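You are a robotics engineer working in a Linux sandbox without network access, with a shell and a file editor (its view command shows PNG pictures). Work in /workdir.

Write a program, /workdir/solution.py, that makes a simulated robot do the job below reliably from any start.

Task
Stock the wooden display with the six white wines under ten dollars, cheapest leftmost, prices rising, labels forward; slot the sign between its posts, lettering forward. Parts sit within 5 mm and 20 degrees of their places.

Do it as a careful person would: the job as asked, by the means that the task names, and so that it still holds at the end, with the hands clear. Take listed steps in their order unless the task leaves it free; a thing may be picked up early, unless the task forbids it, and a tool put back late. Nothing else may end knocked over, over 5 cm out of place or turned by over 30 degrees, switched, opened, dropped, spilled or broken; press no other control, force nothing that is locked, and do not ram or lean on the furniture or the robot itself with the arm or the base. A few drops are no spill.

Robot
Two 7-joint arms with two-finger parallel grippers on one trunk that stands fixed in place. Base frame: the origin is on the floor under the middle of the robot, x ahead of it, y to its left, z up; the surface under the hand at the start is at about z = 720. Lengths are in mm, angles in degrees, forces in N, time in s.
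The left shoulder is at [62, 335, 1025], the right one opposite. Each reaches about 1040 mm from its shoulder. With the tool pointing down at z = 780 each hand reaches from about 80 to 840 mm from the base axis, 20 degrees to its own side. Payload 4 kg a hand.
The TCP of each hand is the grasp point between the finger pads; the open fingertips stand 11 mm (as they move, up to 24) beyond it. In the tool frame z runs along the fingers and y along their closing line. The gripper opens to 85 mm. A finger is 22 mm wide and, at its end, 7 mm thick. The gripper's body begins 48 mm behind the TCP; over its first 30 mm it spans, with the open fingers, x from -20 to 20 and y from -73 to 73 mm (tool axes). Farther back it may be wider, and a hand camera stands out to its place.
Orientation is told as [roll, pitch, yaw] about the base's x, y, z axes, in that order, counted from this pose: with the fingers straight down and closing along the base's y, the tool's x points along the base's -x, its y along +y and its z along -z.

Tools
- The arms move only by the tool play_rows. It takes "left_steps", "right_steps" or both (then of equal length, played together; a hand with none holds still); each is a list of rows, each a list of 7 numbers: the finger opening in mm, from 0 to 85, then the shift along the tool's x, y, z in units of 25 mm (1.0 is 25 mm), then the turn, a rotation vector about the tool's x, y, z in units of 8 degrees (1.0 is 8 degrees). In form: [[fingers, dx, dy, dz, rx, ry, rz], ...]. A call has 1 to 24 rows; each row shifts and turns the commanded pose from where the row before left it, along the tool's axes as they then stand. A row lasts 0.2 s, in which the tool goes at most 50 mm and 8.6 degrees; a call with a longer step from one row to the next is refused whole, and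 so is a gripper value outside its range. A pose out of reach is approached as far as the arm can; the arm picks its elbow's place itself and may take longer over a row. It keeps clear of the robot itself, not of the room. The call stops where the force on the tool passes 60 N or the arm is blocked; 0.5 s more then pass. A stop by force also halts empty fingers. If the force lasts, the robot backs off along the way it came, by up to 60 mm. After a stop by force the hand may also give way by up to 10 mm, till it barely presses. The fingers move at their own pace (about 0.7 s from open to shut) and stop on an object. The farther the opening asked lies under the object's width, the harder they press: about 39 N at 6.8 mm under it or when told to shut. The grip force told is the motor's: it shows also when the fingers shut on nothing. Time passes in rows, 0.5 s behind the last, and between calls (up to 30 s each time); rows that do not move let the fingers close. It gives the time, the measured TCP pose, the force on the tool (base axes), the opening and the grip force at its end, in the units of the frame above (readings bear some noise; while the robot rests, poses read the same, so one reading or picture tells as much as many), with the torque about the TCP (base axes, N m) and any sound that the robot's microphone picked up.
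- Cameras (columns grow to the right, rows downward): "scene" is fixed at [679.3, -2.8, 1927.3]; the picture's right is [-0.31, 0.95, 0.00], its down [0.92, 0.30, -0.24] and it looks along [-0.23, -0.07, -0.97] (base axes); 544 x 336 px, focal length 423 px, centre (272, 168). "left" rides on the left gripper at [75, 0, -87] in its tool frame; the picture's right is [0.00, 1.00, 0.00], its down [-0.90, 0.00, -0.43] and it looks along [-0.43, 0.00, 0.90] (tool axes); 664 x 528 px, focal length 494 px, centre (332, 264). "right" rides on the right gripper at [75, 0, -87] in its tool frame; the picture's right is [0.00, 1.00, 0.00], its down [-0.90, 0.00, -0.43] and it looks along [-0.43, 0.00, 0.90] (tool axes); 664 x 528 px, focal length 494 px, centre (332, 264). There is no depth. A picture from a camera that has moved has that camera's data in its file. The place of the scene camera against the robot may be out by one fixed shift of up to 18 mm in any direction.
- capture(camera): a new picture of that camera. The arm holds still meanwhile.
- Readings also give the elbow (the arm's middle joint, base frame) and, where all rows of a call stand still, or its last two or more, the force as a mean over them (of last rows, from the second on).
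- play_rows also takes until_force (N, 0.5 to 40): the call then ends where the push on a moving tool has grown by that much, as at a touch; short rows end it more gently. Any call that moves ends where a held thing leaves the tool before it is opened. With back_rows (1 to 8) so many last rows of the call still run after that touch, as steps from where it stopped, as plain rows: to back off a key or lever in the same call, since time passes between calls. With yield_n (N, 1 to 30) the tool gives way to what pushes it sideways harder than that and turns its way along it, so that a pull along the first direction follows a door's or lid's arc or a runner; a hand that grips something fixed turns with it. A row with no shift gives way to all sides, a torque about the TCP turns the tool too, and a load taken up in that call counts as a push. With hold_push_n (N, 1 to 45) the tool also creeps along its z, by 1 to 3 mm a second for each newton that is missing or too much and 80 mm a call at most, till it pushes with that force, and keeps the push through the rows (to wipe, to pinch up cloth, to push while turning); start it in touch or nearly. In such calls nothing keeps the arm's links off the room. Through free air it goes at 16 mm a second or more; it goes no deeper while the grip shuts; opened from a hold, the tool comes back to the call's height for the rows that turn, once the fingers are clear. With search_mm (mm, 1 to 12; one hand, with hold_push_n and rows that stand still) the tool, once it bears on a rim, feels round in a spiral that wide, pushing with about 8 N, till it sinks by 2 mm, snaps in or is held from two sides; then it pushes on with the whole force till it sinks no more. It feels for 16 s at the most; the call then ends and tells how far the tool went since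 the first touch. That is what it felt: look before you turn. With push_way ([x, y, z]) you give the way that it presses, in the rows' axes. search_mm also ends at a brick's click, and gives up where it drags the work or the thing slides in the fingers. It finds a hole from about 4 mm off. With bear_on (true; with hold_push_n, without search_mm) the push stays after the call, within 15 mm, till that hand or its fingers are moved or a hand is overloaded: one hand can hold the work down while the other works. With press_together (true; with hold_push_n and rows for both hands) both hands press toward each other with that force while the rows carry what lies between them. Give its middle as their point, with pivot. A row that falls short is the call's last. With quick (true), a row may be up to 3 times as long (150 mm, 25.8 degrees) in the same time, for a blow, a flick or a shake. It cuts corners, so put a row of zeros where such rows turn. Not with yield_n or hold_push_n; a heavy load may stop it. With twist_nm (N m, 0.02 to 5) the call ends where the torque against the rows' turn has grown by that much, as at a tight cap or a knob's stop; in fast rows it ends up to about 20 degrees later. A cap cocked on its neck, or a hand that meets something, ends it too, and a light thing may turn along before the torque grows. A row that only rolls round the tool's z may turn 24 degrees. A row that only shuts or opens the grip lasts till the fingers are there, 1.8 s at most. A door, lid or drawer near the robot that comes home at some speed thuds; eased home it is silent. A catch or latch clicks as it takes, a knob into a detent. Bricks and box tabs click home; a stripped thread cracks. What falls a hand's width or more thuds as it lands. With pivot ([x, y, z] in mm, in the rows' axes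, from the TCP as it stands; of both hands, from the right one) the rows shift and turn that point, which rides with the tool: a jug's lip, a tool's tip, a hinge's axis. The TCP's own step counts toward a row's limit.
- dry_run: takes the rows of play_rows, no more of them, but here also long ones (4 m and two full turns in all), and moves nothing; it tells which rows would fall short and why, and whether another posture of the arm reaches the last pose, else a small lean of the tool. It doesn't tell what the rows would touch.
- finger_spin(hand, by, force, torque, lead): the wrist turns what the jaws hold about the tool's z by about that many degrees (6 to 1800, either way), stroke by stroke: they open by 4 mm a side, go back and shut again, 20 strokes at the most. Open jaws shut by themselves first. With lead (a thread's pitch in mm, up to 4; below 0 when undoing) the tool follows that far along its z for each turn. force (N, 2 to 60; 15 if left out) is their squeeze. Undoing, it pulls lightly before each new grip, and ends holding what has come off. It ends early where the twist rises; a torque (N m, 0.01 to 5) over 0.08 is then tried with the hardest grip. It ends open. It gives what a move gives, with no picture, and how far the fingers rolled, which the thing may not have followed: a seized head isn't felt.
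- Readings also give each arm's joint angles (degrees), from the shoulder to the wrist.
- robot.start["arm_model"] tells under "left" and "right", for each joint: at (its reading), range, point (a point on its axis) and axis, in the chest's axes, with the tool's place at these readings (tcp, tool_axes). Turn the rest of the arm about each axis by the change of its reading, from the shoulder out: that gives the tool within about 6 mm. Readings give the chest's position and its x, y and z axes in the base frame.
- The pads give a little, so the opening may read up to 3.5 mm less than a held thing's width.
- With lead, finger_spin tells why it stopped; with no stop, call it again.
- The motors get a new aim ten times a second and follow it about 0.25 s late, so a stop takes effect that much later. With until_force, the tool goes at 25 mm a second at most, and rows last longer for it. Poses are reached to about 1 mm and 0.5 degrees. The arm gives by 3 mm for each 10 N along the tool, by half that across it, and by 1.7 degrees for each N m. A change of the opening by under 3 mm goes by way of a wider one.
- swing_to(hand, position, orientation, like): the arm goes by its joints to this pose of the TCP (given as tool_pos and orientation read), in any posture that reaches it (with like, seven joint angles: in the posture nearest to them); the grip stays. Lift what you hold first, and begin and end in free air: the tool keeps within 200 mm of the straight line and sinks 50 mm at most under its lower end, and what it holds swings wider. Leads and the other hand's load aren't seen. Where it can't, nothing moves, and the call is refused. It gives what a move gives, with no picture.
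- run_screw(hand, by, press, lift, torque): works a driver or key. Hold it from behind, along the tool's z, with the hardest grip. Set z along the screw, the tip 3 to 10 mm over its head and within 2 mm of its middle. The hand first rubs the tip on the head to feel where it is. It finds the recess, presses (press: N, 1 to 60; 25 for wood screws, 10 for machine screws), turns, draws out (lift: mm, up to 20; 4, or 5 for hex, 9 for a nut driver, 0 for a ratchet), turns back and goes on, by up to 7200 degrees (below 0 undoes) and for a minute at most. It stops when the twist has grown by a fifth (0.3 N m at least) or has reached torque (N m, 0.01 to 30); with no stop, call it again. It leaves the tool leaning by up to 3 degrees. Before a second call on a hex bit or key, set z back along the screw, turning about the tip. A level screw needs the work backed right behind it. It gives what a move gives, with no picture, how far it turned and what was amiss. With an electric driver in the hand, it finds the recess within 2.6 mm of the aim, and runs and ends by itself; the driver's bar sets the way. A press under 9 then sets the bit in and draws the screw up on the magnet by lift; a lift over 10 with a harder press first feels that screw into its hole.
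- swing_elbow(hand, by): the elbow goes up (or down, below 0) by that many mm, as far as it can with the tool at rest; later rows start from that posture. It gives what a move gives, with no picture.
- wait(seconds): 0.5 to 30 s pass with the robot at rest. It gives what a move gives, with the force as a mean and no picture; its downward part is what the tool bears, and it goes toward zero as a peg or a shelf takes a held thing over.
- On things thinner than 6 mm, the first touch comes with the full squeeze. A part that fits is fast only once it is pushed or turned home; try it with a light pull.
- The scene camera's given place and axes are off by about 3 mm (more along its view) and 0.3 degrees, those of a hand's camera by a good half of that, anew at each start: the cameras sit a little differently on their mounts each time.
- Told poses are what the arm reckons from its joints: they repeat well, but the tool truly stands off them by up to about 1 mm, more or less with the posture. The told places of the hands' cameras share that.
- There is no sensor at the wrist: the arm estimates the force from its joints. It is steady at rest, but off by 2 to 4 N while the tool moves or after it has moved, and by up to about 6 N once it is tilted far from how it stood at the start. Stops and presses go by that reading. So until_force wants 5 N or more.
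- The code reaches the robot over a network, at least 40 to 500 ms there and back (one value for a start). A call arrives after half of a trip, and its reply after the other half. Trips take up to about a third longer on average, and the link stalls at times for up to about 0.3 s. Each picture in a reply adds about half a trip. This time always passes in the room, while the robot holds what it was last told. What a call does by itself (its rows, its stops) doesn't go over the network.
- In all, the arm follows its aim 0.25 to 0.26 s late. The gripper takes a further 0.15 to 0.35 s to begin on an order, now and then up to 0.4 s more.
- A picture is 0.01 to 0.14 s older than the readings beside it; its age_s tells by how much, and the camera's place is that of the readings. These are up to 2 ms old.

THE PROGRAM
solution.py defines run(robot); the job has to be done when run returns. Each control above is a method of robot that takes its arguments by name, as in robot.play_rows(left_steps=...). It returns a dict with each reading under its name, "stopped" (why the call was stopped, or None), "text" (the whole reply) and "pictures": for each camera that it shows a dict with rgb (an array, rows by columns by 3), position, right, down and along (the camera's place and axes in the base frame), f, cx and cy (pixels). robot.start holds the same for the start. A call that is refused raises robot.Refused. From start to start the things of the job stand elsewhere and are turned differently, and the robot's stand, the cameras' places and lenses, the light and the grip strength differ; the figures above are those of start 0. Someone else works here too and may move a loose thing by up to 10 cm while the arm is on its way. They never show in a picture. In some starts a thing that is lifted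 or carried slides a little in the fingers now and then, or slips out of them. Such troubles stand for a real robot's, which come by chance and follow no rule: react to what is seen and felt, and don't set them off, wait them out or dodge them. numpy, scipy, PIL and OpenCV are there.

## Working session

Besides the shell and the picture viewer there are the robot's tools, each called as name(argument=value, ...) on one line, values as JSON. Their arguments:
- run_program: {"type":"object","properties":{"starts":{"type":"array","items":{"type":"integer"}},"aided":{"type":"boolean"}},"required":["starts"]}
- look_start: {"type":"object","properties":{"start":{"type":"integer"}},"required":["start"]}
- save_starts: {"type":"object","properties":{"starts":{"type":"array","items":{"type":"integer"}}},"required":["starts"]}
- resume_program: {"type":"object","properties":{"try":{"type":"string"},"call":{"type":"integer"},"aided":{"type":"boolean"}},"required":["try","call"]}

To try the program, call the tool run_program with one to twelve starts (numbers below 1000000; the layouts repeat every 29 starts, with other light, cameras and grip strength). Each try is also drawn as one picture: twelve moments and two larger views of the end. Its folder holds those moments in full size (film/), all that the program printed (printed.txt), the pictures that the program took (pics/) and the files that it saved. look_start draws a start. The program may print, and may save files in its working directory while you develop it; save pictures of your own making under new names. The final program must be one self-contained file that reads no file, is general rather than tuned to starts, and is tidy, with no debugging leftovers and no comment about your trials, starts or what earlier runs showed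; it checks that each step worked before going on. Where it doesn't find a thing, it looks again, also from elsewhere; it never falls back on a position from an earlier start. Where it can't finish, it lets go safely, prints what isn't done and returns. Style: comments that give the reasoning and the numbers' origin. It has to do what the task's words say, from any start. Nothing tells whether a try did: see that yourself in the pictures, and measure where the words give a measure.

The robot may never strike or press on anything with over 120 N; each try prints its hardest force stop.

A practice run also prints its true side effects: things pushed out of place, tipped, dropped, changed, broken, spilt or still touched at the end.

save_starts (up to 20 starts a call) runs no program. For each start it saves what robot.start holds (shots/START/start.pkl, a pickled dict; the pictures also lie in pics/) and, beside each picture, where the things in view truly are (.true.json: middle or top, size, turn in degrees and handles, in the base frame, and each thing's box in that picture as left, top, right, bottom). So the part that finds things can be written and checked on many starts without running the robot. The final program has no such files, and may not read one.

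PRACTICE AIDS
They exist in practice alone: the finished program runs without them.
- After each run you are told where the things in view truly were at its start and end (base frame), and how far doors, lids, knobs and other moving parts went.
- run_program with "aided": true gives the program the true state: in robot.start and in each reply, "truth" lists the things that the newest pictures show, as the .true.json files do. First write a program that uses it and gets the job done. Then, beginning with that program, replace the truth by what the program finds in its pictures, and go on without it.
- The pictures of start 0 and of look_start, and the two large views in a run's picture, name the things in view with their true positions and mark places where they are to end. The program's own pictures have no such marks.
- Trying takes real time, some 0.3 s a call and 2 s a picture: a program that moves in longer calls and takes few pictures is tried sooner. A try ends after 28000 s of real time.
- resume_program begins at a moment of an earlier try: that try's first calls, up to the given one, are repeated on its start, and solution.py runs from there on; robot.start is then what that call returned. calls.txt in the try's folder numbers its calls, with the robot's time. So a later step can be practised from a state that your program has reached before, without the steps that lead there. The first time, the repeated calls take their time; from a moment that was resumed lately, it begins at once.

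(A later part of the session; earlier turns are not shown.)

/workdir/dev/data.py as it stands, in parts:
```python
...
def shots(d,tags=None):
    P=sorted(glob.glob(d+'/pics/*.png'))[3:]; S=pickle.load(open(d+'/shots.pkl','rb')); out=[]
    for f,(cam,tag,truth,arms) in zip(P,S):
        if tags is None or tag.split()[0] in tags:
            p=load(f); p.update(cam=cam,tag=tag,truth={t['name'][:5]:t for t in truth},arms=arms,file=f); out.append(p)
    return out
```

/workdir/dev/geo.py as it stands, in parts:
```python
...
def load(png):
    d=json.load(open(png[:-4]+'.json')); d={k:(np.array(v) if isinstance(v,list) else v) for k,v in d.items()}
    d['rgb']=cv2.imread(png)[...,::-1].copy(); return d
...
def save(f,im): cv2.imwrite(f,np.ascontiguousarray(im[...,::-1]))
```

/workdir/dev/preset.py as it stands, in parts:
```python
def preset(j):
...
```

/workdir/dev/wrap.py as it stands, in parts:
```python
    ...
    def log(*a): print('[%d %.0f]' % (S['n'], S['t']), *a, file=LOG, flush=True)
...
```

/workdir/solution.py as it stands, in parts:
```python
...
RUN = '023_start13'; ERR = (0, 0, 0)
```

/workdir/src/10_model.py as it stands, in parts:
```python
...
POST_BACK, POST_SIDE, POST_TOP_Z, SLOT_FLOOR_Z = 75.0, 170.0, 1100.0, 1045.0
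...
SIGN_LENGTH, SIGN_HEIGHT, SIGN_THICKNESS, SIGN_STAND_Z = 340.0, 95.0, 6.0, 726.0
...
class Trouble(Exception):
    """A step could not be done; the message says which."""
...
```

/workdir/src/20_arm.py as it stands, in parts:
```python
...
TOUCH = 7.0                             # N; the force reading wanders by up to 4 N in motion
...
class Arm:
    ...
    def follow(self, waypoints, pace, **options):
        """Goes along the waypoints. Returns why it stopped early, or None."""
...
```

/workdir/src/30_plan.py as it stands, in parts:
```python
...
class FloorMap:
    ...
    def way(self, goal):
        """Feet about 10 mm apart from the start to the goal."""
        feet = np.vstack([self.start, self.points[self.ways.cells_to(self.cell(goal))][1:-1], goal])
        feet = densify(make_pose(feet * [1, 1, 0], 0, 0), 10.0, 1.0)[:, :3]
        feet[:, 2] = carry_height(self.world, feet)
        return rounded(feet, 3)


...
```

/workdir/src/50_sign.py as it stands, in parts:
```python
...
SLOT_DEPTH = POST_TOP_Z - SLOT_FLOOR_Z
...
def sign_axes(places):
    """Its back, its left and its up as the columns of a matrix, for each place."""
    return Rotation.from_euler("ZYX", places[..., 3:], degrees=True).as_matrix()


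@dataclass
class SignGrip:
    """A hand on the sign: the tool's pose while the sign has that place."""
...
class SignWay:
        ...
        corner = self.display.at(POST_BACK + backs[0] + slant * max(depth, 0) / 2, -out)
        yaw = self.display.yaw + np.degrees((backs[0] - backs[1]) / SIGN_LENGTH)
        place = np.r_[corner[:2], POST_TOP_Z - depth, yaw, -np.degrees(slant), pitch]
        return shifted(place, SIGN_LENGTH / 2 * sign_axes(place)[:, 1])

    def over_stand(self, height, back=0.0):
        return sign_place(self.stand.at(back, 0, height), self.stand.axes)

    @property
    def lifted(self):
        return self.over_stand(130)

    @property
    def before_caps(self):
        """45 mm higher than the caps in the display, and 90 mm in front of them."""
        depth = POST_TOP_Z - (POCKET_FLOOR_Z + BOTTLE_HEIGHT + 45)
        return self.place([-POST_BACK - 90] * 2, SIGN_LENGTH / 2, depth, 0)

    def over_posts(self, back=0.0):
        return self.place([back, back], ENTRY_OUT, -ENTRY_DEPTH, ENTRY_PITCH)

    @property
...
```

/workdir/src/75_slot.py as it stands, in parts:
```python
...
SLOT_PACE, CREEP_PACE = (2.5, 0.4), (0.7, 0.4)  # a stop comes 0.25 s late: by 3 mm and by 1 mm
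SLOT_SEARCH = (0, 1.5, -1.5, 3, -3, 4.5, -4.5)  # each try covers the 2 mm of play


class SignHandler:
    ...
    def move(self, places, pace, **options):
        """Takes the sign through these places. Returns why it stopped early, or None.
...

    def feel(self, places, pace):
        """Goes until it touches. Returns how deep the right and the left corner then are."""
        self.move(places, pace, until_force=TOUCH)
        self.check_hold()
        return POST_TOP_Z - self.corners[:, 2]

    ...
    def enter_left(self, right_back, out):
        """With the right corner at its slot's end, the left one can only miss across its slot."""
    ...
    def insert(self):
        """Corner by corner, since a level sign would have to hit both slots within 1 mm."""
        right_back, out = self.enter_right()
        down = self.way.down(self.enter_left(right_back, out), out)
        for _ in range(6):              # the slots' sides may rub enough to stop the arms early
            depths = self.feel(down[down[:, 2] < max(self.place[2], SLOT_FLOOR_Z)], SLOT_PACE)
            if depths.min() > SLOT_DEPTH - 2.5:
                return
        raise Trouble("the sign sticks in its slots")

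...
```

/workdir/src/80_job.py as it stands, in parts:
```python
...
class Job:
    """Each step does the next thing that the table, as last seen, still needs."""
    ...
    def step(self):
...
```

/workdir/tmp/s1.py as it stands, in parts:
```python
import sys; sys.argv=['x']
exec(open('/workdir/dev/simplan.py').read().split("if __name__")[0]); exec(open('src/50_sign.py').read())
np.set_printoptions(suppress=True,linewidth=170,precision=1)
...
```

```bash
cd /workdir && cat dev/wrap.py dev/preset.py mk_sign.sh build.sh; wc -l runs/030_start13/log.txt; sed -n 1,130p runs/030_start13/log.txt | cut -c1-230
```

```text
# ------------------------------------------------------------------ development logging only
_run = run
def run(robot):
    import pickle, time, traceback, os
    np.set_printoptions(suppress=True, precision=1, linewidth=200)
    LOG = open('log.txt', 'w'); shots = []; S = {'T': {}, 'now': {}, 'n': 0, 't': 0, 'arms': None}
    def log(*a): print('[%d %.0f]' % (S['n'], S['t']), *a, file=LOG, flush=True)
    if 'arm_model' not in robot.start: robot.start['arm_model'] = pickle.load(open('/workdir/shots/2/start.pkl','rb'))['arm_model']
    class Proxy:
        Refused = robot.Refused; start = robot.start
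        def __getattr__(self, name):
            def call(**k):
                r = getattr(robot, name)(**k); S['n'] += 1; S['t'] = r.get('time_s', S['t'])
                if name == 'capture':
                    S['now'] = {t['name'][:5]: t for t in r.get('truth') or []}; S['T'].update(S['now'])
                    shots.append((k['camera'], S.get('tag', ''), r.get('truth') or [], {a.side: (a.pose, a.opening) for a in S['arms']}))
                elif r.get('stopped') and S.get('tag') not in ('stand_at',): log('   stop', S.get('tag'), r['stopped'][:70])
                return r
            return call
    def axis(t): return np.array([*t['centre'][:2], t['foot_top_z'][0]]) - 6 * level(t['yaw'] - 90.)
    def vs(b, foot=None):
        foot = b.foot if foot is None else foot
        T = {n: t for n, t in S['T'].items() if n != 'chalk'}
        if not T: return ''
        n = min(T, key=lambda n: norm(axis(T[n]) - foot))
        return '%s%s err %s f%.0f tilt %s' % (n, '' if n in S['now'] else '?', foot - axis(T[n]), wrap(b.facing - T[n]['yaw'] + 90), T[n]['tilt'])
    def hook(cls, name, after=None, before=None):
        f = getattr(cls, name)
        def g(self, *a, **k):
            old = S.get('tag'); S['tag'] = name
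            if before: before(self, *a)
            try: r = f(self, *a, **k)
            except Trouble as e:
                log('   raised in', name, e); raise
            finally: S['tag'] = old
            if after: after(self, r, *a)
            return r
        setattr(cls, name, g)
    def surveyed(e, r):
        w = e.world; log('SURVEY display', w.display.origin[:2], '%.2f' % w.display.yaw, 'sign', w.sign.origin[:2], '%.2f' % w.sign.yaw, len(w.bottles))
        for b in w.bottles: log('    ', b, 'facing %.0f' % b.facing, b.white, vs(b))
        S['mounts'] = e.mounts
    hook(Eyes, 'survey', surveyed)
    hook(Eyes, 'check_unmoved')
    hook(Eyes, 'read_tag', lambda e, r, b, v: log('TAG', b, '%.2f' % v[0][0], vs(b)[:5]))
    hook(Eyes, 'look_closely', lambda e, r, a, b: log('   close', np.array(r), vs(b)))
    hook(BottleHandler, 'run', None, lambda h: log('MOVE', h.bottle, h.arm.side, h.move.grip.round(), '->', h.move.carry[-1].round(), 'cost %.0f' % h.move.cost, len(h.move.carry)))
    hook(BottleHandler, 'take', lambda h, r: log('   took', h.arm.reading('finger_gap'), h.empty_force))
    hook(BottleHandler, 'look_at_sink', lambda h, r: log('   sink', h.sink, 'at', h.reached, h.foot.round(), h.arm.reading('finger_gap'), h.arm.reading('ft_force') - h.empty_force, vs(h.bottle, h.foot)))
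    hook(BottleHandler, 'stand_at', lambda h, r, g: log('   stood', h.foot - g))
    hook(SignHandler, 'run', None, lambda h: log('SIGN', h.way.lean, h.way.retilt, [g.pose for g in h.grips]))
    def felt(h, r, *a):
        log('   felt', np.array(h.way.display.local(h.corners)).T.ravel(), POST_TOP_Z - h.corners[:, 2], *[np.r_[a.reading('ft_force'), a.reading('finger_gap')].round() for a in h.arms])
    for name in ('feel', 'carry', 'retilt', 'put_back', 'draw_out'): hook(SignHandler, name, felt)
    for name in ('enter_right', 'enter_left', 'insert'): hook(SignHandler, name, lambda h, r, *a, name=name: log('  ', name, r))
    hook(Eyes, 'check_sign_from_above')
    hook(Eyes, 'see_slotted_sign', lambda e, r: log('SEEN', r, S['T'].get('chalk')))
    g = globals()
    for name in ('find_sign', 'find_lettering'):
        def logged(*a, f=g[name], name=name):
            r = f(*a); log('  ', name, r); return r
        g[name] = logged
    init = Job.__init__
    def job_init(self, robot):
        init(self, robot); S['arms'] = self.arms
        if 'preset' in g: preset(self)
    Job.__init__ = job_init
    t0 = time.process_time()
    try: _run(Proxy())
    finally:
        if 'preset' in globals(): print(open('log.txt').read()[-4500:])
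        log('cpu %.0f' % (time.process_time() - t0)); pickle.dump(shots, open('shots.pkl', 'wb')); pickle.dump(S.get('mounts'), open('mounts.pkl', 'wb'))

def preset(j):
    import re, pickle
    w = j.world; w.in_doubt = False; j.unfolded, j.needs_survey = True, False; j.eyes.calibrated = True
    line = [l for l in open('/workdir/runs/%s/log.txt' % RUN) if 'SURVEY' in l][0]
    dx, dy, dyaw, sx, sy, syaw = map(float, re.findall(r'-?\d+\.?\d*', line.split('display')[1])[:6])
    try:
        for k, m in pickle.load(open('/workdir/runs/%s/mounts.pkl' % RUN, 'rb')).items(): j.eyes.mounts[k][:] = m
    except Exception as e: print(e)
    w.display = Frame(np.array([dx + ERR[0], dy + ERR[1], 0]), dyaw + ERR[2]); w.sign = Frame(np.array([round(sx / 50 - .3) * 50 + 15 + dx - round(dx / 50 - .5) * 50 - 25, sy, 726.]), syaw)
    for (x, y), f in [((-20, 378), -166), ((-20, -248), 156), ((-20, -506), 140), ((171, 487), -150)]: w.bottles.append(Bottle(np.array([sx + x, sy + y, 720.]), f, False))
    for i in range(6): w.bottles.append(Bottle(w.pocket(i), 180., True, 500 + i))
    w.note_table()
cat src/*.py dev/wrap.py dev/preset.py > solution.py; echo "RUN = '$1'; ERR = (${2:-0, 0, 0})" >> solution.py; python -m py_compile solution.py
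cat src/*.py > solution.py; [ "$1" = dev ] && cat dev/wrap.py >> solution.py; python -m py_compile solution.py && wc -l solution.py
241 runs/030_start13/log.txt
[0 0] SIGN 6 0 [array([314.2,  44.2, 809. , -90. ,  21. ,   0. ]), array([ 314.2, -155.8,  809. ,   90. ,    0. ,    0. ])]
[7 872]    find_sign Frame(origin=array([315.8, -35.7, 726. ]), yaw=np.float64(0.009999999999999565))
[13 890]    felt [-209.5 -170.2 -209.8  169.8] [244.4 244. ] [ 1.  0. -0.  6.] [-1. -0. -3.  6.]
[14 894]    felt [ -89.3 -171.7  -89.5  168.3] [21.4 21.1] [ 2.  2. -1.  6.] [-1. -3.  0.  6.]
[14 894]    felt [ -89.3 -171.7  -89.5  168.3] [21.4 21.1] [ 2.  2. -1.  6.] [-1. -3.  0.  6.]
[15 896]    felt [  30.2 -164.8   27.7  174.8] [ -7.9 -23.3] [ 1. -1. -1.  6.] [-1. -0.  0.  6.]
[16 900]    felt [  75.1 -164.6   72.7  175. ] [ -8.1 -24.2] [ 3.  0. -1.  6.] [-2.  0. -1.  6.]
[17 902]    felt [  75.8 -164.9   74.5  174.8] [ 7.5 -8.1] [ 2. -2. -0.  6.] [-1.  0. -0.  6.]
[18 906]    stop feel stopped in row 14 (right hand): the force on the tool changed by as mu
[18 906]    felt [  75.7 -168.8   74.5  170.7] [ 7.9 -9.6] [ 1.  0. -0.  6.] [-1.  2.  0.  6.]
[18 906]    enter_right (0, np.float64(167.80925481360603))
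[19 907]    felt [  75.6 -168.8   73.8  170.8] [ 7.9 -6.6] [2. 1. 0. 6.] [2. 1. 0. 6.]
[20 909]    felt [  75.9 -168.6   75.1  171.4] [7.3 8.2] [ 2. -2. -0.  6.] [ 1. -0. -1.  6.]
[20 909]    enter_left [0, 0]
[21 913]    stop feel stopped in row 14 (right hand): the force on the tool changed by as mu
[21 913]    felt [  76.  -167.3   76.1  172.7] [28.2 27.1] [ 4. -1.  0.  6.] [ 4.  1. -2.  6.]
[22 915]    stop feel stopped in row 6 (left hand): the force on the tool changed by as much
[22 915]    felt [  76.2 -167.1   76.   172.9] [36.5 32.9] [ 3. -3. -1.  6.] [ 2. -1. -1.  6.]
[23 917]    stop feel stopped in row 4 (left hand): the force on the tool changed by as much
[23 917]    felt [  76.2 -167.    76.4  173. ] [36.3 33.6] [ 2. -1.  1.  6.] [ 4. -1. -1.  6.]
[24 918]    stop feel stopped in row 3 (right hand): the force on the tool changed by as muc
[24 918]    felt [  76.1 -167.    76.2  173. ] [36.6 34.1] [ 6. -1.  0.  6.] [-0. -1. -2.  6.]
[25 920]    stop feel stopped in row 4 (left hand): the force on the tool changed by as much
[25 920]    felt [  76.5 -167.    76.1  173. ] [37.  34.9] [ 6. -2.  1.  6.] [ 2. -2. -1.  6.]
[26 922]    stop feel stopped in row 4 (left hand): the force on the tool changed by as much
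[26 922]    felt [  76.4 -167.2   76.5  172.8] [37.7 36.1] [ 1.  1. -0.  6.] [ 4.  0. -0.  6.]
[26 922]    raised in insert the sign sticks in its slots
[27 925]    felt [  72.6 -164.4   72.2  175.2] [ -8.  -23.7] [ 2. -1. -1.  6.] [-1.  0. -1.  6.]
[28 926]    felt [  74.9 -164.6   73.8  175.1] [ -7.7 -23.2] [ 2. -1. -1.  6.] [-1.  1.  0.  6.]
[29 928]    felt [  75.8 -164.4   74.7  175.2] [ 7.2 -9. ] [ 1. -2. -0.  6.] [-0.  1. -0.  6.]
[30 932]    stop feel stopped in row 13 (right hand): the force on the tool changed by as mu
[30 932]    felt [  76.2 -168.3   73.7  171.3] [ 7.9 -9.3] [1. 1. 2. 6.] [ 0.  2. -1.  6.]
[30 932]    enter_right (0, np.float64(167.27756495567468))
[31 934]    felt [  76.  -168.3   74.3  171.3] [ 8.1 -6.7] [ 0.  0. -0.  6.] [ 1.  2. -2.  6.]
[32 936]    felt [  75.8 -167.4   76.2  172.6] [7.9 8.4] [-0. -2.  2.  6.] [ 3.  1. -1.  6.]
[32 936]    enter_left [0, 0]
[33 940]    stop feel stopped in row 15 (right hand): the force on the tool changed by as mu
[33 940]    felt [  76.4 -167.    76.1  173. ] [31.6 31.6] [ 1. -1. -1.  6.] [ 4.  0. -2.  6.]
[34 942]    stop feel stopped in row 6 (right hand): the force on the tool changed by as muc
[34 942]    felt [  76.4 -166.9   76.1  173.1] [37.4 35.5] [ 3. -2.  1.  6.] [ 4.  2. -0.  6.]
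[35 944]    stop feel stopped in row 5 (right hand): the force on the tool changed by as muc
[35 944]    felt [  76.6 -166.7   76.1  173.2] [40.3 37.2] [ 4. -2.  1.  6.] [ 1.  1. -0.  6.]
[36 946]    stop feel stopped in row 6 (left hand): the force on the tool changed by as much
[36 946]    felt [  76.6 -166.8   76.   173.2] [43.9 41.4] [ 4. -2. -0.  6.] [ 2. -1. -0.  6.]
[37 948]    stop feel stopped in row 4 (left hand): the force on the tool changed by as much
[37 948]    felt [  76.6 -166.9   75.8  173.1] [44.2 42.3] [ 6. -1. -1.  6.] [ 2. -3. -2.  6.]
[38 949]    stop feel stopped in row 3 (left hand): the force on the tool changed by as much
[38 949]    felt [  76.5 -166.9   76.1  173.1] [44.  43.2] [ 7. -2. -2.  6.] [ 4. -0. -1.  6.]
[38 949]    raised in insert the sign sticks in its slots
[39 953]    felt [  72.7 -164.6   70.7  175.1] [ -9.3 -22.8] [ 2. -3. -3.  6.] [-2.  3.  1.  6.]
[41 958]    felt [ -89.5 -169.7  -90.1  170.3] [20.7 20.9] [2. 2. 0. 6.] [-2. -1. -1.  6.]
[45 967]    stop put_back stopped in row 8 (left hand): the force on the tool changed by as much
[45 967]    felt [-210.3 -169.6 -208.2  170.4] [371.  368.8] [2. 2. 0. 6.] [-1. -3. -2.  6.]
[48 974]    raised in run the sign sticks in its slots
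[95 1049]    find_sign Frame(origin=array([314.6, -37.3, 726. ]), yaw=np.float64(-0.09000000000000002))
[95 1049] SURVEY display [524.2 -35.9] 0.01 sign [314.6 -37.3] -0.09 10
[95 1049]      the bottle at (484, 454) facing -150 True semil? err [-1.3 -0.8  0. ] f0 tilt 0
[95 1049]      the bottle at (294, -286) facing 156 True musca? err [-0.1 -0.5  0. ] f0 tilt 0
[95 1049]      the bottle for $5.01 at (523, 99) facing -180 True riesl err [-0.7 -0.7  0. ] f0 tilt 0
[95 1049]      the bottle at (294, 345) facing -164 False merlo? err [-0.7 -0.5  0. ] f2 tilt 0
[95 1049]      the bottle for $5.05 at (524, -263) facing -178 True viogn err [-0.1 -1.   0. ] f1 tilt 0
[95 1049]      the bottle for $5.04 at (524, -171) facing -178 True sauvi err [-0.5 -0.1  0. ] f2 tilt 0
[95 1049]      the bottle for $5.00 at (524, 189) facing 176 True pinot err [-0.9 -0.4  0. ] f-1 tilt 0
[95 1049]      the bottle for $5.03 at (525, -81) facing 178 True chard err [ 0.3 -0.   0. ] f0 tilt 0
[95 1049]      the bottle for $5.02 at (525, 10) facing 178 True cheni err [-0.6 -0.3  0. ] f0 tilt 0
[95 1049]      the bottle at (294, -546) facing 140 False gamay? err [-0.4 -0.9  0. ] f0 tilt 0
[99 1064] TAG the bottle for $12.49 at (484, 454) 1.75 semil
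[106 1080] TAG the bottle for $10.99 at (294, -286) 1.64 musca
[113 1111] SIGN 6 0 [array([314.8,  82.7, 809. , -90.1,  15. ,   0. ]), array([ 314.4, -137.3,  809. ,   89.9,    3. ,    0. ])]
[120 1120]    find_sign Frame(origin=array([315.4, -37.6, 726. ]), yaw=np.float64(-0.19000000000000028))
[124 1135]    felt [-211.2 -171.2 -209.   168.8] [244.1 244.6] [ 1. -1. -0.  6.] [ 0.  0. -1.  6.]
[125 1138]    felt [ -90.2 -170.2  -89.5  169.8] [20.6 20.6] [ 1. -4. -1.  6.] [-0.  4. -2.  6.]
[125 1138]    felt [ -90.2 -170.2  -89.5  169.8] [20.6 20.6] [ 1. -4. -1.  6.] [-0.  4. -2.  6.]
[126 1140]    felt [  29.8 -164.4   28.   175.3] [ -9.3 -23.4] [ 0. -3. -1.  6.] [-1.  4. -1.  6.]
[127 1143]    felt [  75.9 -164.3   73.3  175.2] [ -7.2 -24.7] [ 0. -4. -0.  6.] [ 0.  4. -1.  6.]
[128 1146]    felt [  75.8 -164.2   74.   175.4] [ 7.8 -8.8] [ 1. -4. -0.  6.] [0. 5. 0. 6.]
[129 1150]    stop feel stopped in row 17 (right hand): the force on the tool changed by as mu
[129 1150]    felt [  75.8 -170.4   74.2  169.2] [ 8.1 -8.4] [ 1. -0. -1.  6.] [ 1.  3. -0.  6.]
[129 1150]    enter_right (0, np.float64(169.36806942532235))
[130 1151]    felt [  75.8 -170.3   74.5  169.4] [ 8.1 -7.3] [ 2.  1. -1.  6.] [ 1.  1. -0.  6.]
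[131 1154]    felt [  75.6 -169.8   75.4  170.2] [7.4 7.3] [ 3. -2.  1.  6.] [ 2. -1. -1.  6.]
[131 1154]    enter_left [0, 0]
[132 1157]    stop feel stopped in row 13 (left hand): the force on the tool changed by as muc
[132 1157]    felt [  76.2 -169.1   76.1  170.9] [26.1 26.1] [ 4. -3. -0.  6.] [ 3.  1. -1.  6.]
[133 1159]    stop feel stopped in row 5 (right hand): the force on the tool changed by as muc
[133 1159]    felt [  76.2 -169.3   76.2  170.7] [30.9 30.6] [ 2. -4. -1.  6.] [ 4.  1. -0.  6.]
[134 1161]    stop feel stopped in row 3 (right hand): the force on the tool changed by as muc
[134 1161]    felt [  76.2 -169.    76.3  171. ] [32.2 31.1] [ 5. -1. -1.  6.] [ 4.  0. -2.  6.]
[135 1162]    stop feel stopped in row 3 (right hand): the force on the tool changed by as muc
[135 1162]    felt [  76.3 -168.8   76.3  171.2] [32.5 31.4] [ 6. -3. -1.  6.] [ 3. -0. -0.  6.]
[136 1164]    stop feel stopped in row 5 (right hand): the force on the tool changed by as muc
[136 1164]    felt [  76.  -169.1   76.2  170.9] [35.7 35.4] [ 6. -2. -2.  6.] [ 2. -1.  0.  6.]
[137 1166]    stop feel stopped in row 4 (left hand): the force on the tool changed by as much
[137 1166]    felt [  76.  -168.7   76.2  171.2] [37.8 36.1] [ 1. -2. -2.  6.] [ 1. -2. -0.  6.]
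[137 1166]    raised in insert the sign sticks in its slots
[138 1169]    felt [  74.  -164.4   72.8  175.3] [ -8.1 -23.9] [ 1. -2. -0.  6.] [ 0.  2. -1.  6.]
[139 1170]    felt [  75.6 -164.6   72.6  175.1] [ -7.8 -23.8] [ 0. -3. -1.  6.] [-0.  1. -2.  6.]
[140 1172]    felt [  76.3 -164.4   74.2  175.3] [ 6.9 -8.7] [-1. -1. -0.  6.] [ 1. -0. -1.  6.]
[141 1177]    stop feel stopped in row 17 (left hand): the force on the tool changed by as muc
[141 1177]    felt [  76.1 -170.1   74.7  169.4] [  8.3 -10.4] [0. 1. 1. 6.] [ 1.  2. -1.  6.]
[141 1177]    enter_right (0, np.float64(169.0716192828529))
[142 1178]    felt [  76.  -170.1   72.6  169.6] [ 8.7 -6. ] [ 0. -2. -1.  6.] [ 2. -0. -2.  6.]
[143 1181]    felt [  75.3 -169.3   76.4  170.7] [7.4 8.4] [-2. -0.  1.  6.] [ 4.  2. -1.  6.]
[143 1181]    enter_left [0, 0]
[144 1185]    stop feel stopped in row 16 (right hand): the force on the tool changed by as mu
[144 1185]    felt [  76.4 -169.3   76.4  170.7] [32.8 33.6] [ 2. -2. -1.  6.] [ 4.  2. -1.  6.]
[145 1187]    stop feel stopped in row 5 (right hand): the force on the tool changed by as muc
[145 1187]    felt [  76.1 -169.1   76.3  170.9] [39.8 39.1] [ 3. -3. -0.  6.] [ 6.  1. -1.  6.]
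[146 1188]    stop feel stopped in row 3 (left hand): the force on the tool changed by as much
[146 1188]    felt [  75.9 -169.    76.1  171. ] [39.8 38.7] [ 3. -2. -1.  6.] [ 5.  1. -1.  6.]
[147 1190]    stop feel stopped in row 4 (right hand): the force on the tool changed by as muc
[147 1190]    felt [  76.1 -168.7   76.3  171.3] [40.2 39.5] [ 4. -3. -1.  6.] [ 5.  0. -1.  6.]
[148 1191]    stop feel stopped in row 4 (right hand): the force on the tool changed by as muc
[148 1191]    felt [  76.1 -168.9   76.   171.1] [40.2 39.9] [ 5. -1. -1.  6.] [ 5.  0. -1.  6.]
[149 1193]    stop feel stopped in row 3 (right hand): the force on the tool changed by as muc
[149 1193]    felt [  76.  -168.5   76.   171.5] [40.3 39.4] [ 5. -2. -0.  6.] [1. 0. 1. 6.]
[149 1193]    raised in insert the sign sticks in its slots
[150 1196]    felt [  74.7 -164.8   70.3  174.8] [ -8.6 -23.5] [ 2. -1. -2.  6.] [-2.  1.  0.  6.]
[152 1202]    felt [ -89.  -169.8  -89.2  170.2] [22. 21.] [ 2.  1. -0.  6.] [-2. -1. -0.  6.]
[156 1210]    stop put_back stopped in row 5 (left hand): the force on the tool changed by as much
[158 1213]    stop put_back stopped in row 5 (left hand): the force on the tool changed by as much
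[160 1216]    stop put_back stopped in row 5 (left hand): the force on the tool changed by as much
[162 1220]    stop put_back stopped in row 5 (left hand): the force on the tool changed by as much
[164 1223]    stop put_back stopped in row 5 (left hand): the force on the tool changed by as much
[166 1226]    stop put_back stopped in row 5 (left hand): the force on the tool changed by as much
[168 1230]    stop put_back stopped in row 5 (left hand): the force on the tool changed by as much
[168 1230]    felt [-214.4 -170.6 -214.   169.4] [353.3 351.3] [ 2. -1. -2.  6.] [-2. -1.  0.  6.]
[171 1236]    raised in run the sign sticks in its slots
[219 1310]    find_sign Frame(origin=array([306.5, -38.4, 726. ]), yaw=np.float64(-0.5900000000000001))
[219 1310] SURVEY display [524.2 -35.9] 0.01 sign [306.5 -38.4] -0.59 10
```

```bash
cd /workdir && ls runs/030_start13/ runs/030_start13/film; ls runs/030_start13/pics | wc -l; sed -n 130,241p runs/030_start13/log.txt | grep -v "the bottle" | cut -c1-200 | head -50; cat runs/030_start13/printed.txt | head -20 | cut -c1-200
```

```text
runs/030_start13/:
calls.txt
film
film.png
log.txt
mounts.pkl
pics
printed.txt
shots.pkl
solution.py

runs/030_start13/film:
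00_0s.png
01_83s.png
02_197s.png
03_387s.png
04_741s.png
05_967s.png
06_1066s.png
07_1337s.png
08_1553s.png
09_1680s.png
10_1877s.png
11_2001s.png
334
[219 1310] SURVEY display [524.2 -35.9] 0.01 sign [306.5 -38.4] -0.59 10
[219 1310] SIGN 6 0 [array([307.5,  61.6, 809. , -90.6,  15. ,   0. ]), array([ 305.2, -158.4,  809. ,   89.4,    0. ,    0. ])]
[226 1336]    find_sign Frame(origin=array([307.8, -26.1, 726. ]), yaw=np.float64(-0.29000000000000015))
[226 1336]    raised in check_sign_from_above the sign seems to have been moved
[229 1344]    raised in run the sign seems to have been moved
[278 1419]    find_sign Frame(origin=array([305.2, -38.1, 726. ]), yaw=np.float64(-0.39000000000000007))
[278 1419] SURVEY display [524.2 -35.9] 0.01 sign [305.2 -38.1] -0.39 10
[278 1419] SIGN 6 0 [array([305.9,  61.9, 809. , -90.4,  15. ,   0. ]), array([ 304.4, -158.1,  809. ,   89.6,    0. ,    0. ])]
[285 1446]    find_sign Frame(origin=array([308.2,  13.7, 726. ]), yaw=np.float64(-0.49000000000000016))
[285 1446]    raised in check_sign_from_above the sign seems to have been moved
[288 1454]    raised in run the sign seems to have been moved
[334 1529]    find_sign Frame(origin=array([305.6, -38.1, 726. ]), yaw=np.float64(-0.3900000000000001))
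[334 1529] SURVEY display [524.2 -35.9] 0.01 sign [305.6 -38.1] -0.39 10
[334 1529] SIGN 6 0 [array([306.3,  61.9, 809. , -90.4,  15. ,   0. ]), array([ 304.8, -158.1,  809. ,   89.6,    0. ,    0. ])]
[341 1553]    find_sign Frame(origin=array([308.1,  30.4, 726. ]), yaw=np.float64(-0.29000000000000015))
[341 1553]    raised in check_sign_from_above the sign seems to have been moved
[344 1561]    raised in run the sign seems to have been moved
[389 1633]    find_sign Frame(origin=array([305.7, -38.4, 726. ]), yaw=np.float64(-0.3900000000000001))
[389 1633] SURVEY display [524.2 -35.9] 0.01 sign [305.7 -38.4] -0.39 10
[389 1633] SIGN 6 0 [array([306.3,  61.6, 809. , -90.4,  15. ,   0. ]), array([ 304.9, -158.4,  809. ,   89.6,    0. ,    0. ])]
[396 1661]    find_sign Frame(origin=array([308.4,  31.5, 726. ]), yaw=np.float64(-0.29000000000000004))
[396 1661]    raised in check_sign_from_above the sign seems to have been moved
[399 1670]    raised in run the sign seems to have been moved
[445 1740]    find_sign Frame(origin=array([306. , -38.5, 726. ]), yaw=np.float64(-0.4900000000000001))
[445 1740] SURVEY display [524.2 -35.9] 0.01 sign [306.  -38.5] -0.49 10
[445 1740] SIGN 6 0 [array([306.8,  61.5, 809. , -90.5,  15. ,   0. ]), array([ 305. , -158.5,  809. ,   89.5,    0. ,    0. ])]
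[452 1767]    find_sign Frame(origin=array([307.9,  29.5, 726. ]), yaw=np.float64(-0.3900000000000001))
[452 1767]    raised in check_sign_from_above the sign seems to have been moved
[455 1774]    raised in run the sign seems to have been moved
[504 1850]    find_sign Frame(origin=array([306.8, -37.9, 726. ]), yaw=np.float64(-0.39000000000000007))
[504 1850] SURVEY display [524.2 -35.9] 0.01 sign [306.8 -37.9] -0.39 10
[504 1850] SIGN 6 0 [array([307.5,  62.1, 809. , -90.4,  15. ,   0. ]), array([ 306. , -157.9,  809. ,   89.6,    0. ,    0. ])]
[512 1876]    find_sign Frame(origin=array([307.8, -26.9, 726. ]), yaw=np.float64(-0.29000000000000015))
[512 1876]    raised in check_sign_from_above the sign seems to have been moved
[515 1884]    raised in run the sign seems to have been moved
[563 1960]    find_sign Frame(origin=array([305.7, -37.5, 726. ]), yaw=np.float64(-0.3900000000000001))
[563 1960] SURVEY display [524.2 -35.9] 0.01 sign [305.7 -37.5] -0.39 10
[563 1960] SIGN 6 0 [array([306.3,  62.4, 809. , -90.4,  15. ,   0. ]), array([ 304.8, -157.5,  809. ,   89.6,    0. ,    0. ])]
[570 1985]    find_sign Frame(origin=array([307.6, -52.9, 726. ]), yaw=np.float64(-0.3900000000000001))
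[570 1985]    raised in check_sign_from_above the sign seems to have been moved
[573 1992]    raised in run the sign seems to have been moved
[577 2001] cpu 165
Trouble: the sign sticks in its slots.
Trouble: the sign sticks in its slots.
Trouble: the sign seems to have been moved.
Trouble: the sign seems to have been moved.
Trouble: the sign seems to have been moved.
Trouble: the sign seems to have been moved.
Trouble: the sign seems to have been moved.
Trouble: the sign seems to have been moved.
Trouble: the sign seems to have been moved.
Not done: the sign isn't slotted.
.8  0. ] f1 tilt 0
[445 1740]      the bottle for $12.49 at (484, 455) facing -148 True semil? err [-1.1 -0.5  0. ] f2 tilt 0
[445 1740]      the bottle for $5.01 at (523, 99) facing -178 True riesl err [-0.7 -0.7  0. ] f2 tilt 0
[445 1740]      the bottle for $5.04 at (523, -171) facing -178 True sauvi err [-0.5 -0.1  0. ] f2 tilt 0
[445 1740]      the bottle at (294, 345) facing -164 False merlo? err [-0.6 -0.5  0. ] f2 tilt 0
[445 1740]      the bottle for $5.00 at (524, 189) facing 176 True pinot err [-0.8 -0.4  0. ] f-1 tilt 0
[445 1740]      the bottle for $10.99 at (294, -286) facing 158 True musca? err [-0.1 -0.5  0. ] f2 tilt 0
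[445 1740]      the bottle for $5.03 at (525, -81) facing 178 True chard err [ 0.1 -0.1  0. ] f0 tilt 0
[445 1740]      the bottle for $5.02 at (525, 10) facing 178 True cheni err [-0.7 -0.2  0. ] f0 tilt 0
[445 1740]      the bottle at (294, -546) facing 142 False gamay? err [-0.6 -1.   0. ] f2 tilt 0
```

```bash
cd /workdir && python - <<'E'
import pickle
s=pickle.load(open('runs/030_start13/shots.pkl','rb'))
last=None
for i,(cam,tag,T,arms) in enumerate(s):
    for t in T:
        if t['name'].startswith('chalk'):
            k=(tuple(round(x) for x in t['centre']),round(t['yaw']),t['tilt'])
            if k!=last: print(i,cam,tag,t); last=k
print({t['name'] for c,_,T,_ in s for t in T})
E
ls runs/030_start13/pics | grep png | head -70 | tr '\n' ' '
```

```text
0 scene check_unmoved {'name': 'chalkboard sign', 'centre': [315.0, -35.0, 773.0], 'size': [340.0, 6.0, 95.0], 'yaw': -90.0, 'tilt': 0, 'foot_top_z': [726.0, 821.0]}
3 scene survey {'name': 'chalkboard sign', 'centre': [315.0, -37.0, 773.0], 'size': [340.0, 6.0, 95.0], 'yaw': -90.0, 'tilt': 0, 'foot_top_z': [726.0, 821.0]}
27 scene survey {'name': 'chalkboard sign', 'centre': [307.0, -37.0, 789.0], 'size': [340.0, 6.0, 95.0], 'yaw': -90.0, 'tilt': 0, 'foot_top_z': [742.0, 837.0]}
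{'chalkboard sign', 'sauvignon blanc bottle', 'pinot gris bottle', 'chenin blanc bottle', 'chardonnay bottle', 'gamay bottle', 'riesling bottle', 'muscadet bottle', 'merlot bottle', 'viognier bottle', 'semillon bottle'}
1004_scene.png 1005_left.png 1006_right.png 1014_scene.png 1016_right.png 1018_right.png 1021_right.png 1023_right.png 1025_right.png 1029_right.png 1031_right.png 1033_right.png 1036_left.png 1038_left.png 1041_left.png 1043_left.png 1045_left.png 1049_left.png 1053_left.png 1056_left.png 1062_scene.png 1063_left.png 1064_right.png 490_scene.png 491_left.png 492_right.png 540_scene.png 542_right.png 544_right.png 547_right.png 549_right.png 551_right.png 555_right.png 557_right.png 561_right.png 564_left.png 566_left.png 569_left.png 571_left.png 573_left.png 576_left.png 580_left.png 582_left.png 584_scene.png 587_left.png 588_scene.png 594_left.png 606_scene.png 607_left.png 608_right.png 666_scene.png 668_right.png 672_right.png 675_right.png 677_right.png 679_right.png 681_right.png 685_right.png 689_right.png 692_left.png 694_left.png 697_left.png 699_left.png 701_left.png 703_left.png 705_left.png 708_left.png 715_scene.png 716_left.png 717_right.png 
```

```bash
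cd /workdir && python - <<'E'
from PIL import Image
fs=['491_left','492_right','607_left','608_right','716_left','717_right']
W=Image.new('RGB',(664*2,528*3))
for i,f in enumerate(fs): W.paste(Image.open(f'runs/030_start13/pics/{f}.png'),((i%2)*664,(i//2)*528))
W.save('/tmp/a.png')
E
```

```text
(no output)
```

View /tmp/a.png

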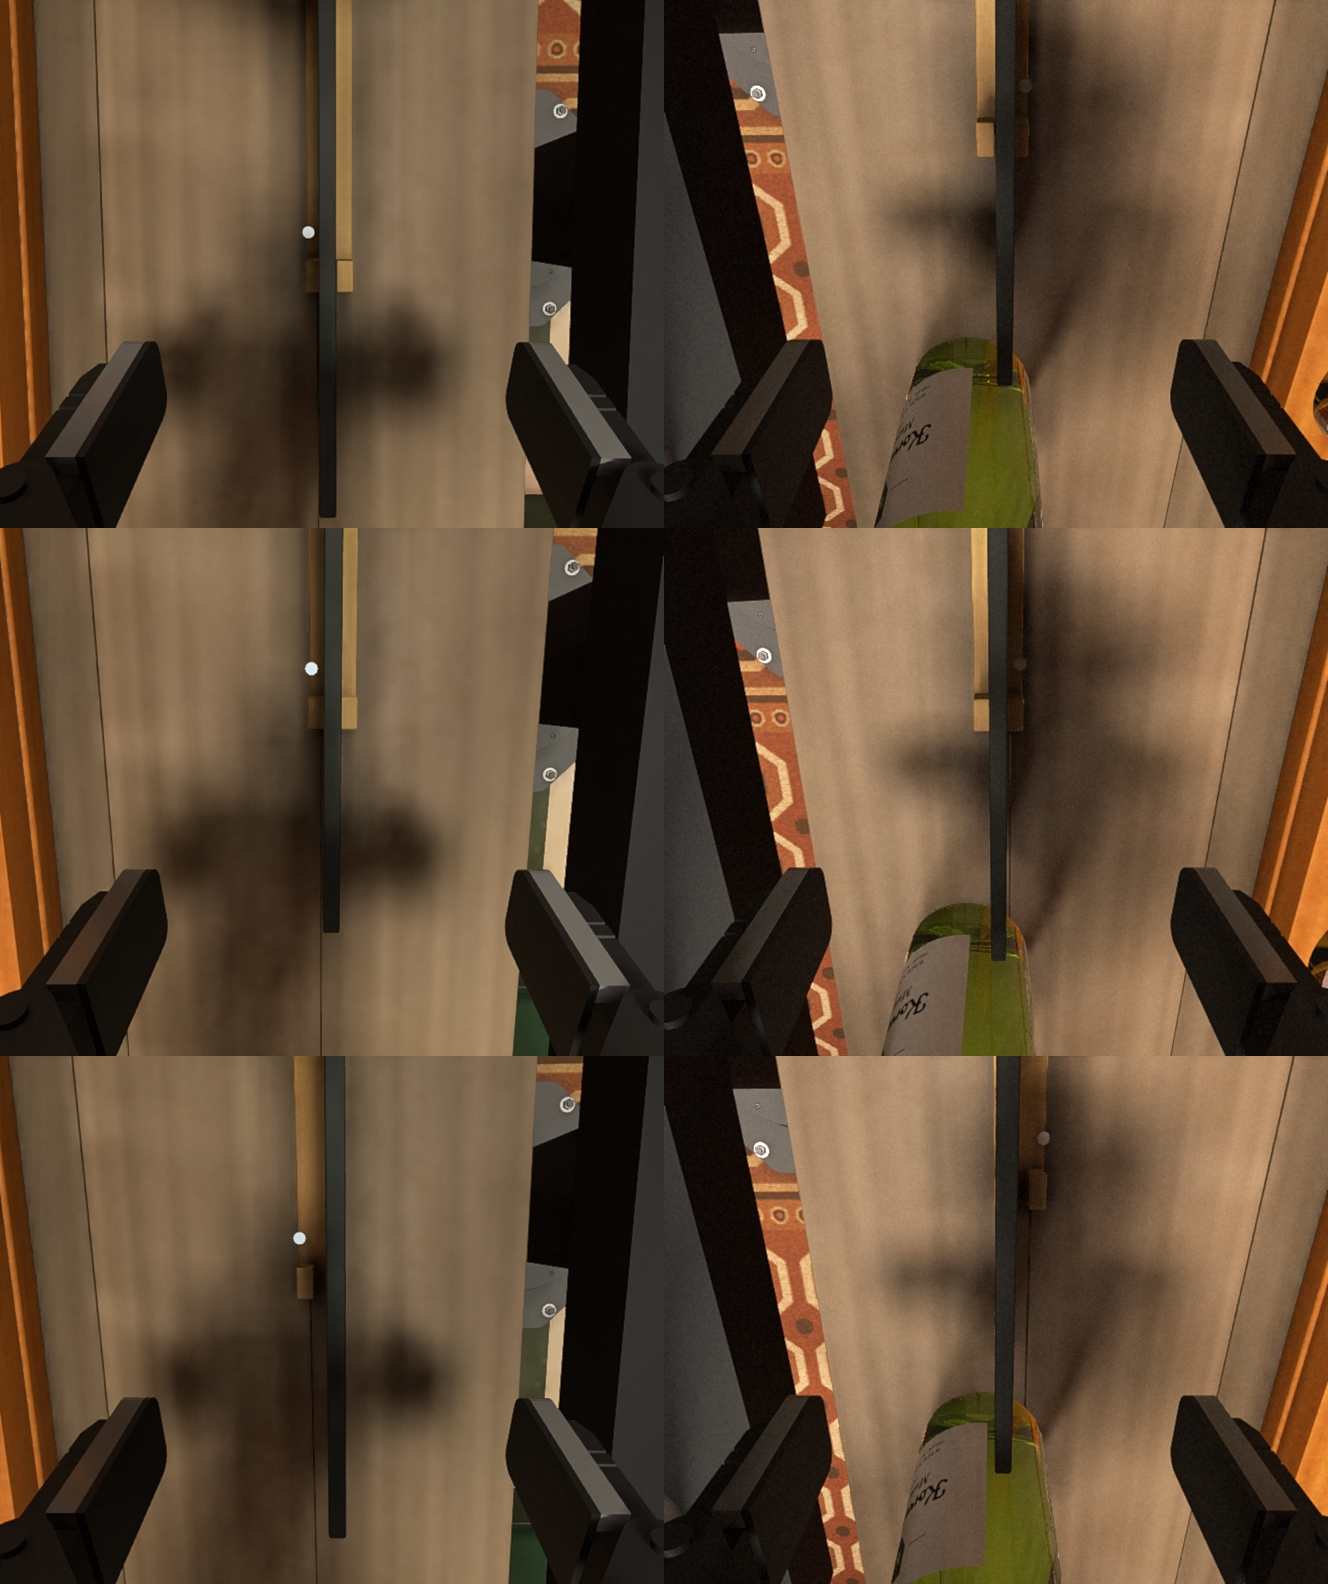

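```bash
cd /workdir && python - <<'E'
import re
p='src/75_slot.py'; s=open(p).read()
s=s.replace('''SLOT_SEARCH = (0, 1.5, -1.5, 3, -3, 4.5, -4.5)  # each try covers the 2 mm of play
''','''SLOT_SEARCH = (0, 1.5, -1.5, 3, -3, 4.5, -4.5)  # each try covers the 2 mm of play
PUSH = 12.0                             # N a hand; a line 1 mm off rubs with 7, the pads slip at 28
''')
s=s.replace('''    @property
    def corners(self):
        """The lower corners, right and left."""
        place = self.place
        return place[:3] + np.outer([-1, 1], sign_axes(place)[:, 1]) * SIGN_LENGTH / 2
''','''    @property
    def corners(self):
        return sign_corners(self.place)
''')
s=s.replace('''    def feel(self, places, pace):
        """Goes until it touches. Returns how deep the right and the left corner then are."""
        self.move(places, pace, until_force=TOUCH)
''','''    def feel(self, places, pace, force=TOUCH):
        """Goes until it touches. Returns how deep the right and the left corner then are."""
        self.move(places, pace, until_force=force)
''')
old=s[s.index("        down = self.way.down(self.enter_left(right_back, out), out)"):s.index('        raise Trouble("the sign sticks in its slots")')]
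s=s.replace(old,'''        way, backs = self.way, np.array(self.enter_left(right_back, out), float)
        for _ in range(6):
            down = way.down(backs, out)
            depths = self.feel(down[down[:, 2] < max(self.place[2], SLOT_FLOOR_Z)], SLOT_PACE, PUSH)
            if depths.min() > SLOT_DEPTH - 2.5:
                return
            # It rubs. The arms give, so the slots have drawn it toward their true line: follow.
            aimed = sign_corners(way.place(backs, out, depths.mean(), 0))
            back, left, _ = ((self.corners - aimed) @ way.display.axes).T
            backs, out = backs + 1.2 * back, out - 1.2 * left.mean()
''')
open(p,'w').write(s)
p='src/50_sign.py'; s=open(p).read()
s=s.replace('''@dataclass
class SignGrip:''','''def sign_corners(place):
    """Its lower corners, the right and the left one."""
    return place[:3] + np.outer([-1, 1], sign_axes(place)[:, 1]) * SIGN_LENGTH / 2


@dataclass
class SignGrip:''')
open(p,'w').write(s)
p='dev/preset.py'; s=open(p).read()
s=s.replace('''    line = [l for l in open('/workdir/runs/%s/log.txt' % RUN) if 'SURVEY' in l][0]
''','''    line = 'SURVEY display 625 -85 0 415 -85 0' if RUN.startswith('014') else [l for l in open('/workdir/runs/%s/log.txt' % RUN) if 'SURVEY' in l][0]
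''')
s+='''    step = Job.step
    def step_once(self):
        try: step(self)
        except Trouble as e:
            print('STOP', e); self.sign_seen_home = False
    Job.step = step_once
'''
open(p,'w').write(s)
E
sh mk_sign.sh 023_start13
```

```text
(no output)
```

resume_program(try="023_start13", call=433, aided=true)

```text
start 13: the program ran to its end; ended at 943 s after 33 calls; force stops 0; side effects: none; picture: runs/031_start13/film.png
truly, at the start (base frame, mm): pinot gris bottle middle [360.0, 452.0, 868.0], turned -179.0 degrees; riesling bottle middle [722.0, -357.0, 868.0], turned -106.0 degrees; chenin blanc bottle middle [432.0, -530.0, 868.0], turned -178.0 degrees; chardonnay bottle middle [398.0, -40.0, 868.0], turned -105.0 degrees; sauvignon blanc bottle middle [662.0, 180.0, 868.0], turned -96.0 degrees; viognier bottle middle [556.0, -417.0, 868.0], turned 25.0 degrees; chalkboard sign middle [315.0, -35.0, 773.0], turned -90.0 degrees; muscadet bottle middle [289.0, -283.0, 868.0], turned -114.0 degrees; merlot bottle middle [289.0, 344.0, 868.0], turned -76.0 degrees
truly, at the end (base frame, mm): pinot gris bottle middle [519.0, 190.0, 886.0], turned -93.0 degrees; riesling bottle middle [518.0, 100.0, 886.0], turned -90.0 degrees; chenin blanc bottle middle [520.0, 10.0, 886.0], turned -92.0 degrees; chardonnay bottle middle [519.0, -81.0, 886.0], turned -92.0 degrees; sauvignon blanc bottle middle [518.0, -171.0, 886.0], turned -90.0 degrees; viognier bottle middle [518.0, -262.0, 886.0], turned -89.0 degrees; chalkboard sign middle [601.0, -35.0, 1092.0], turned -90.0 degrees; semillon bottle middle [480.0, 452.0, 868.0], turned -60.0 degrees; merlot bottle middle [289.0, 344.0, 868.0], turned -76.0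 degrees
Done: from the left $5.00, $5.01, $5.02, $5.03, $5.04, $5.05, and the sign is up.
[0 0] SIGN 6 0 [array([314.2,  44.2, 809. , -90. ,  21. ,   0. ]), array([ 314.2, -155.8,  809. ,   90. ,    0. ,    0. ])]
[7 872]    find_sign Frame(origin=array([315.8, -35.4, 726. ]), yaw=np.float64(0.009999999999999787))
[13 891]    felt [-210.4 -170.  -209.6  170. ] [243.9 245.4] [ 1.  2. -1.  6.] [-1. -2.  2.  6.]
[14 894]    felt [ -89.5 -169.4  -89.3  170.6] [20.9 20.9] [ 2. -2. -2.  6.] [-1.  2.  0.  6.]
[14 894]    felt [ -89.5 -169.4  -89.3  170.6] [20.9 20.9] [ 2. -2. -2.  6.] [-1.  2.  0.  6.]
[15 897]    felt [  29.7 -165.1   28.8  174.6] [ -7.8 -24.1] [-0. -3. -1.  6.] [-0.  3.  0.  6.]
[16 900]    felt [  74.9 -164.5   73.8  175.2] [ -8.6 -24.7] [-0. -2. -1.  6.] [0. 3. 0. 6.]
[17 902]    felt [  75.6 -164.6   74.3  175. ] [ 7.9 -8.1] [ 1. -1. -0.  6.] [2. 1. 1. 6.]
[18 907]    stop feel stopped in row 17 (right hand): the force on the tool changed by as mu
[18 907]    felt [  75.9 -170.5   73.5  169.1] [ 8.7 -8.9] [-0.  2. -0.  6.] [1. 1. 0. 6.]
[18 907]    enter_right (0, np.float64(169.46338652899647))
[19 908]    felt [  75.6 -170.1   73.4  169.5] [ 8.1 -7.4] [ 0. -2. -1.  6.] [ 1.  1. -2.  6.]
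[20 911]    felt [  75.7 -169.    75.1  171. ] [7.1 8.1] [ 2. -3.  2.  6.] [ 2.  2. -1.  6.]
[20 911]    enter_left [0, 0]
[21 916]    felt [  76.6 -169.8   76.7  170.2] [54.6 54.9] [ 2. -4.  6.  6.] [6. 2. 5. 6.]
[21 916]    insert None
[23 924]    felt [  73.3 -164.6   72.5  175.1] [ -4.4 -20.5] [ 1. -1. -0. 85.] [-1.  1. -0. 85.]
[30 936]    find_lettering (array([ 599.2,  -34.9, 1045.5]), np.float64(0.0))
[30 936] SEEN True {'name': 'chalkboard sign', 'centre': [601.0, -35.0, 1092.0], 'size': [340.0, 6.0, 95.0], 'yaw': -90.0, 'tilt': 0, 'foot_top_z': [1045.0, 1140.0]}
```

```bash
cd /workdir && sh mk_sign.sh 014_start5
```

```text
(no output)
```

resume_program(try="014_start5", call=307, aided=true)

```text
start 5: the program ran to its end; ended at 728 s after 103 calls; force stops 0; side effects: none; picture: runs/032_start5/film.png
truly, at the start (base frame, mm): pinot gris bottle middle [382.0, 415.0, 868.0], turned 165.0 degrees; riesling bottle middle [795.0, -506.0, 868.0], turned 110.0 degrees; chenin blanc bottle middle [624.0, -471.0, 868.0], turned 69.0 degrees; chardonnay bottle middle [491.0, -64.0, 868.0], turned 12.0 degrees; sauvignon blanc bottle middle [521.0, 153.0, 868.0], turned 128.0 degrees; viognier bottle middle [496.0, -471.0, 868.0], turned -9.0 degrees; chalkboard sign middle [415.0, -85.0, 773.0], turned -90.0 degrees; gamay bottle middle [390.0, -591.0, 868.0], turned -130.0 degrees; merlot bottle middle [389.0, 293.0, 868.0], turned -76.0 degrees; muscadet bottle middle [389.0, -333.0, 868.0], turned -114.0 degrees; semillon bottle middle [580.0, 402.0, 868.0], turned -60.0 degrees
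truly, at the end (base frame, mm): pinot gris bottle middle [618.0, 139.0, 886.0], turned -90.0 degrees; riesling bottle middle [621.0, 51.0, 886.0], turned -89.0 degrees; chenin blanc bottle middle [618.0, -42.0, 886.0], turned -89.0 degrees; chardonnay bottle middle [621.0, -131.0, 886.0], turned -90.0 degrees; sauvignon blanc bottle middle [619.0, -222.0, 886.0], turned -89.0 degrees; viognier bottle middle [620.0, -308.0, 886.0], turned -90.0 degrees; chalkboard sign middle [701.0, -85.0, 1092.0], turned -90.0 degrees; merlot bottle middle [389.0, 293.0, 868.0], turned -76.0 degrees; gamay bottle middle [390.0, -591.0, 868.0], turned -130.0 degrees; muscadet bottle middle [389.0, -333.0, 868.0], turned -114.0 degrees; semillon bottle middle [580.0, 402.0, 868.0], turned -60.0 degrees
  2.  4.  6.]
[66 647]    felt [  74.8 -166.2   76.2  173.8] [-2.2 -5.6] [-1.  2. -0.  7.] [-4.  4.  8.  6.]
[68 649]    stop feel stopped in row 1 (right hand): the force on the tool changed by as muc
[68 649]    felt [  82.1 -164.6   71.3  174.7] [ -6.2 -24.2] [-2.  2. -5.  6.] [5. 3. 5. 6.]
[69 651]    stop feel stopped in row 4 (right hand): the force on the tool changed by as muc
[69 651]    felt [  80.5 -165.2   72.3  174.4] [ -5.6 -19.9] [ 1.  2. -2.  6.] [3. 3. 3. 6.]
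[71 653]    felt [  77.6 -163.5   76.8  176.2] [ -8.4 -24.1] [-2.  2. -1.  6.] [2. 3. 1. 6.]
[72 656]    stop feel stopped in row 7 (right hand): the force on the tool changed by as muc
[72 656]    felt [  78.3 -165.7   77.   174.2] [ -3.9 -12.2] [-3.  3. -1.  6.] [3. 2. 2. 6.]
[74 658]    felt [  70.8 -164.5   69.5  175.1] [ -8.4 -24.3] [-0.  2. -2.  6.] [ 3.  2. -0.  6.]
[75 661]    felt [  72.7 -164.6   71.4  175. ] [ 6.5 -9.4] [-2.  2.  0.  6.] [6. 2. 3. 6.]
[76 665]    stop feel stopped in row 17 (left hand): the force on the tool changed by as muc
[76 665]    felt [  73.7 -171.7   71.6  167.9] [ 8.3 -8.2] [-1.  4.  0.  6.] [2. 3. 1. 6.]
[76 665]    enter_right (-3, np.float64(170.66564933913207))
[77 666]    felt [  73.  -171.9   71.7  167.8] [ 8.5 -6.8] [-3.  2. -1.  6.] [3. 3. 1. 6.]
[78 668]    stop feel stopped in row 7 (left hand): the force on the tool changed by as much
[78 668]    felt [  72.7 -171.    71.9  168.9] [ 6.8 -1.6] [-2.  3.  1.  6.] [4. 2. 1. 6.]
[80 671]    felt [  72.7 -171.1   72.7  168.5] [ 7.2 -8. ] [-4.  2. -1.  6.] [7. 2. 1. 6.]
[81 673]    felt [  72.7 -170.4   74.5  169.6] [8.7 7. ] [ 0.  1. -1.  6.] [7. 2. 2. 6.]
[81 673]    enter_left [-3, -1.5]
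[82 677]    stop feel stopped in row 15 (right hand): the force on the tool changed by as mu
[82 677]    felt [  73.9 -170.6   75.7  169.4] [22.9 26.6] [4. 1. 0. 6.] [5. 3. 2. 6.]
[83 680]    felt [  73.9 -171.    75.5  169. ] [51.1 54. ] [3. 2. 6. 6.] [9. 3. 8. 6.]
[84 682]    felt [  74.  -170.9   75.6  169.1] [51.6 54. ] [ 5.  4. 12.  6.] [10.  3. 15.  6.]
[85 683]    felt [  74.1 -170.7   75.8  169.3] [53.1 53.7] [ 4.  4. 15.  6.] [12.  4. 21.  6.]
[85 683]    insert None
[87 690]    felt [  70.7 -169.5   74.4  170.4] [21.6 13.2] [ 2.  3. -1. 85.] [ 1.  2.  1. 85.]
[99 718]    find_lettering (array([ 700.,  -88., 1048.]), np.float64(0.0))
[99 718] SEEN True {'name': 'chalkboard sign', 'centre': [701.0, -85.0, 1092.0], 'size': [340.0, 6.0, 95.0], 'yaw': -90.0, 'tilt': 0, 'foot_top_z': [1045.0, 1140.0]}
```

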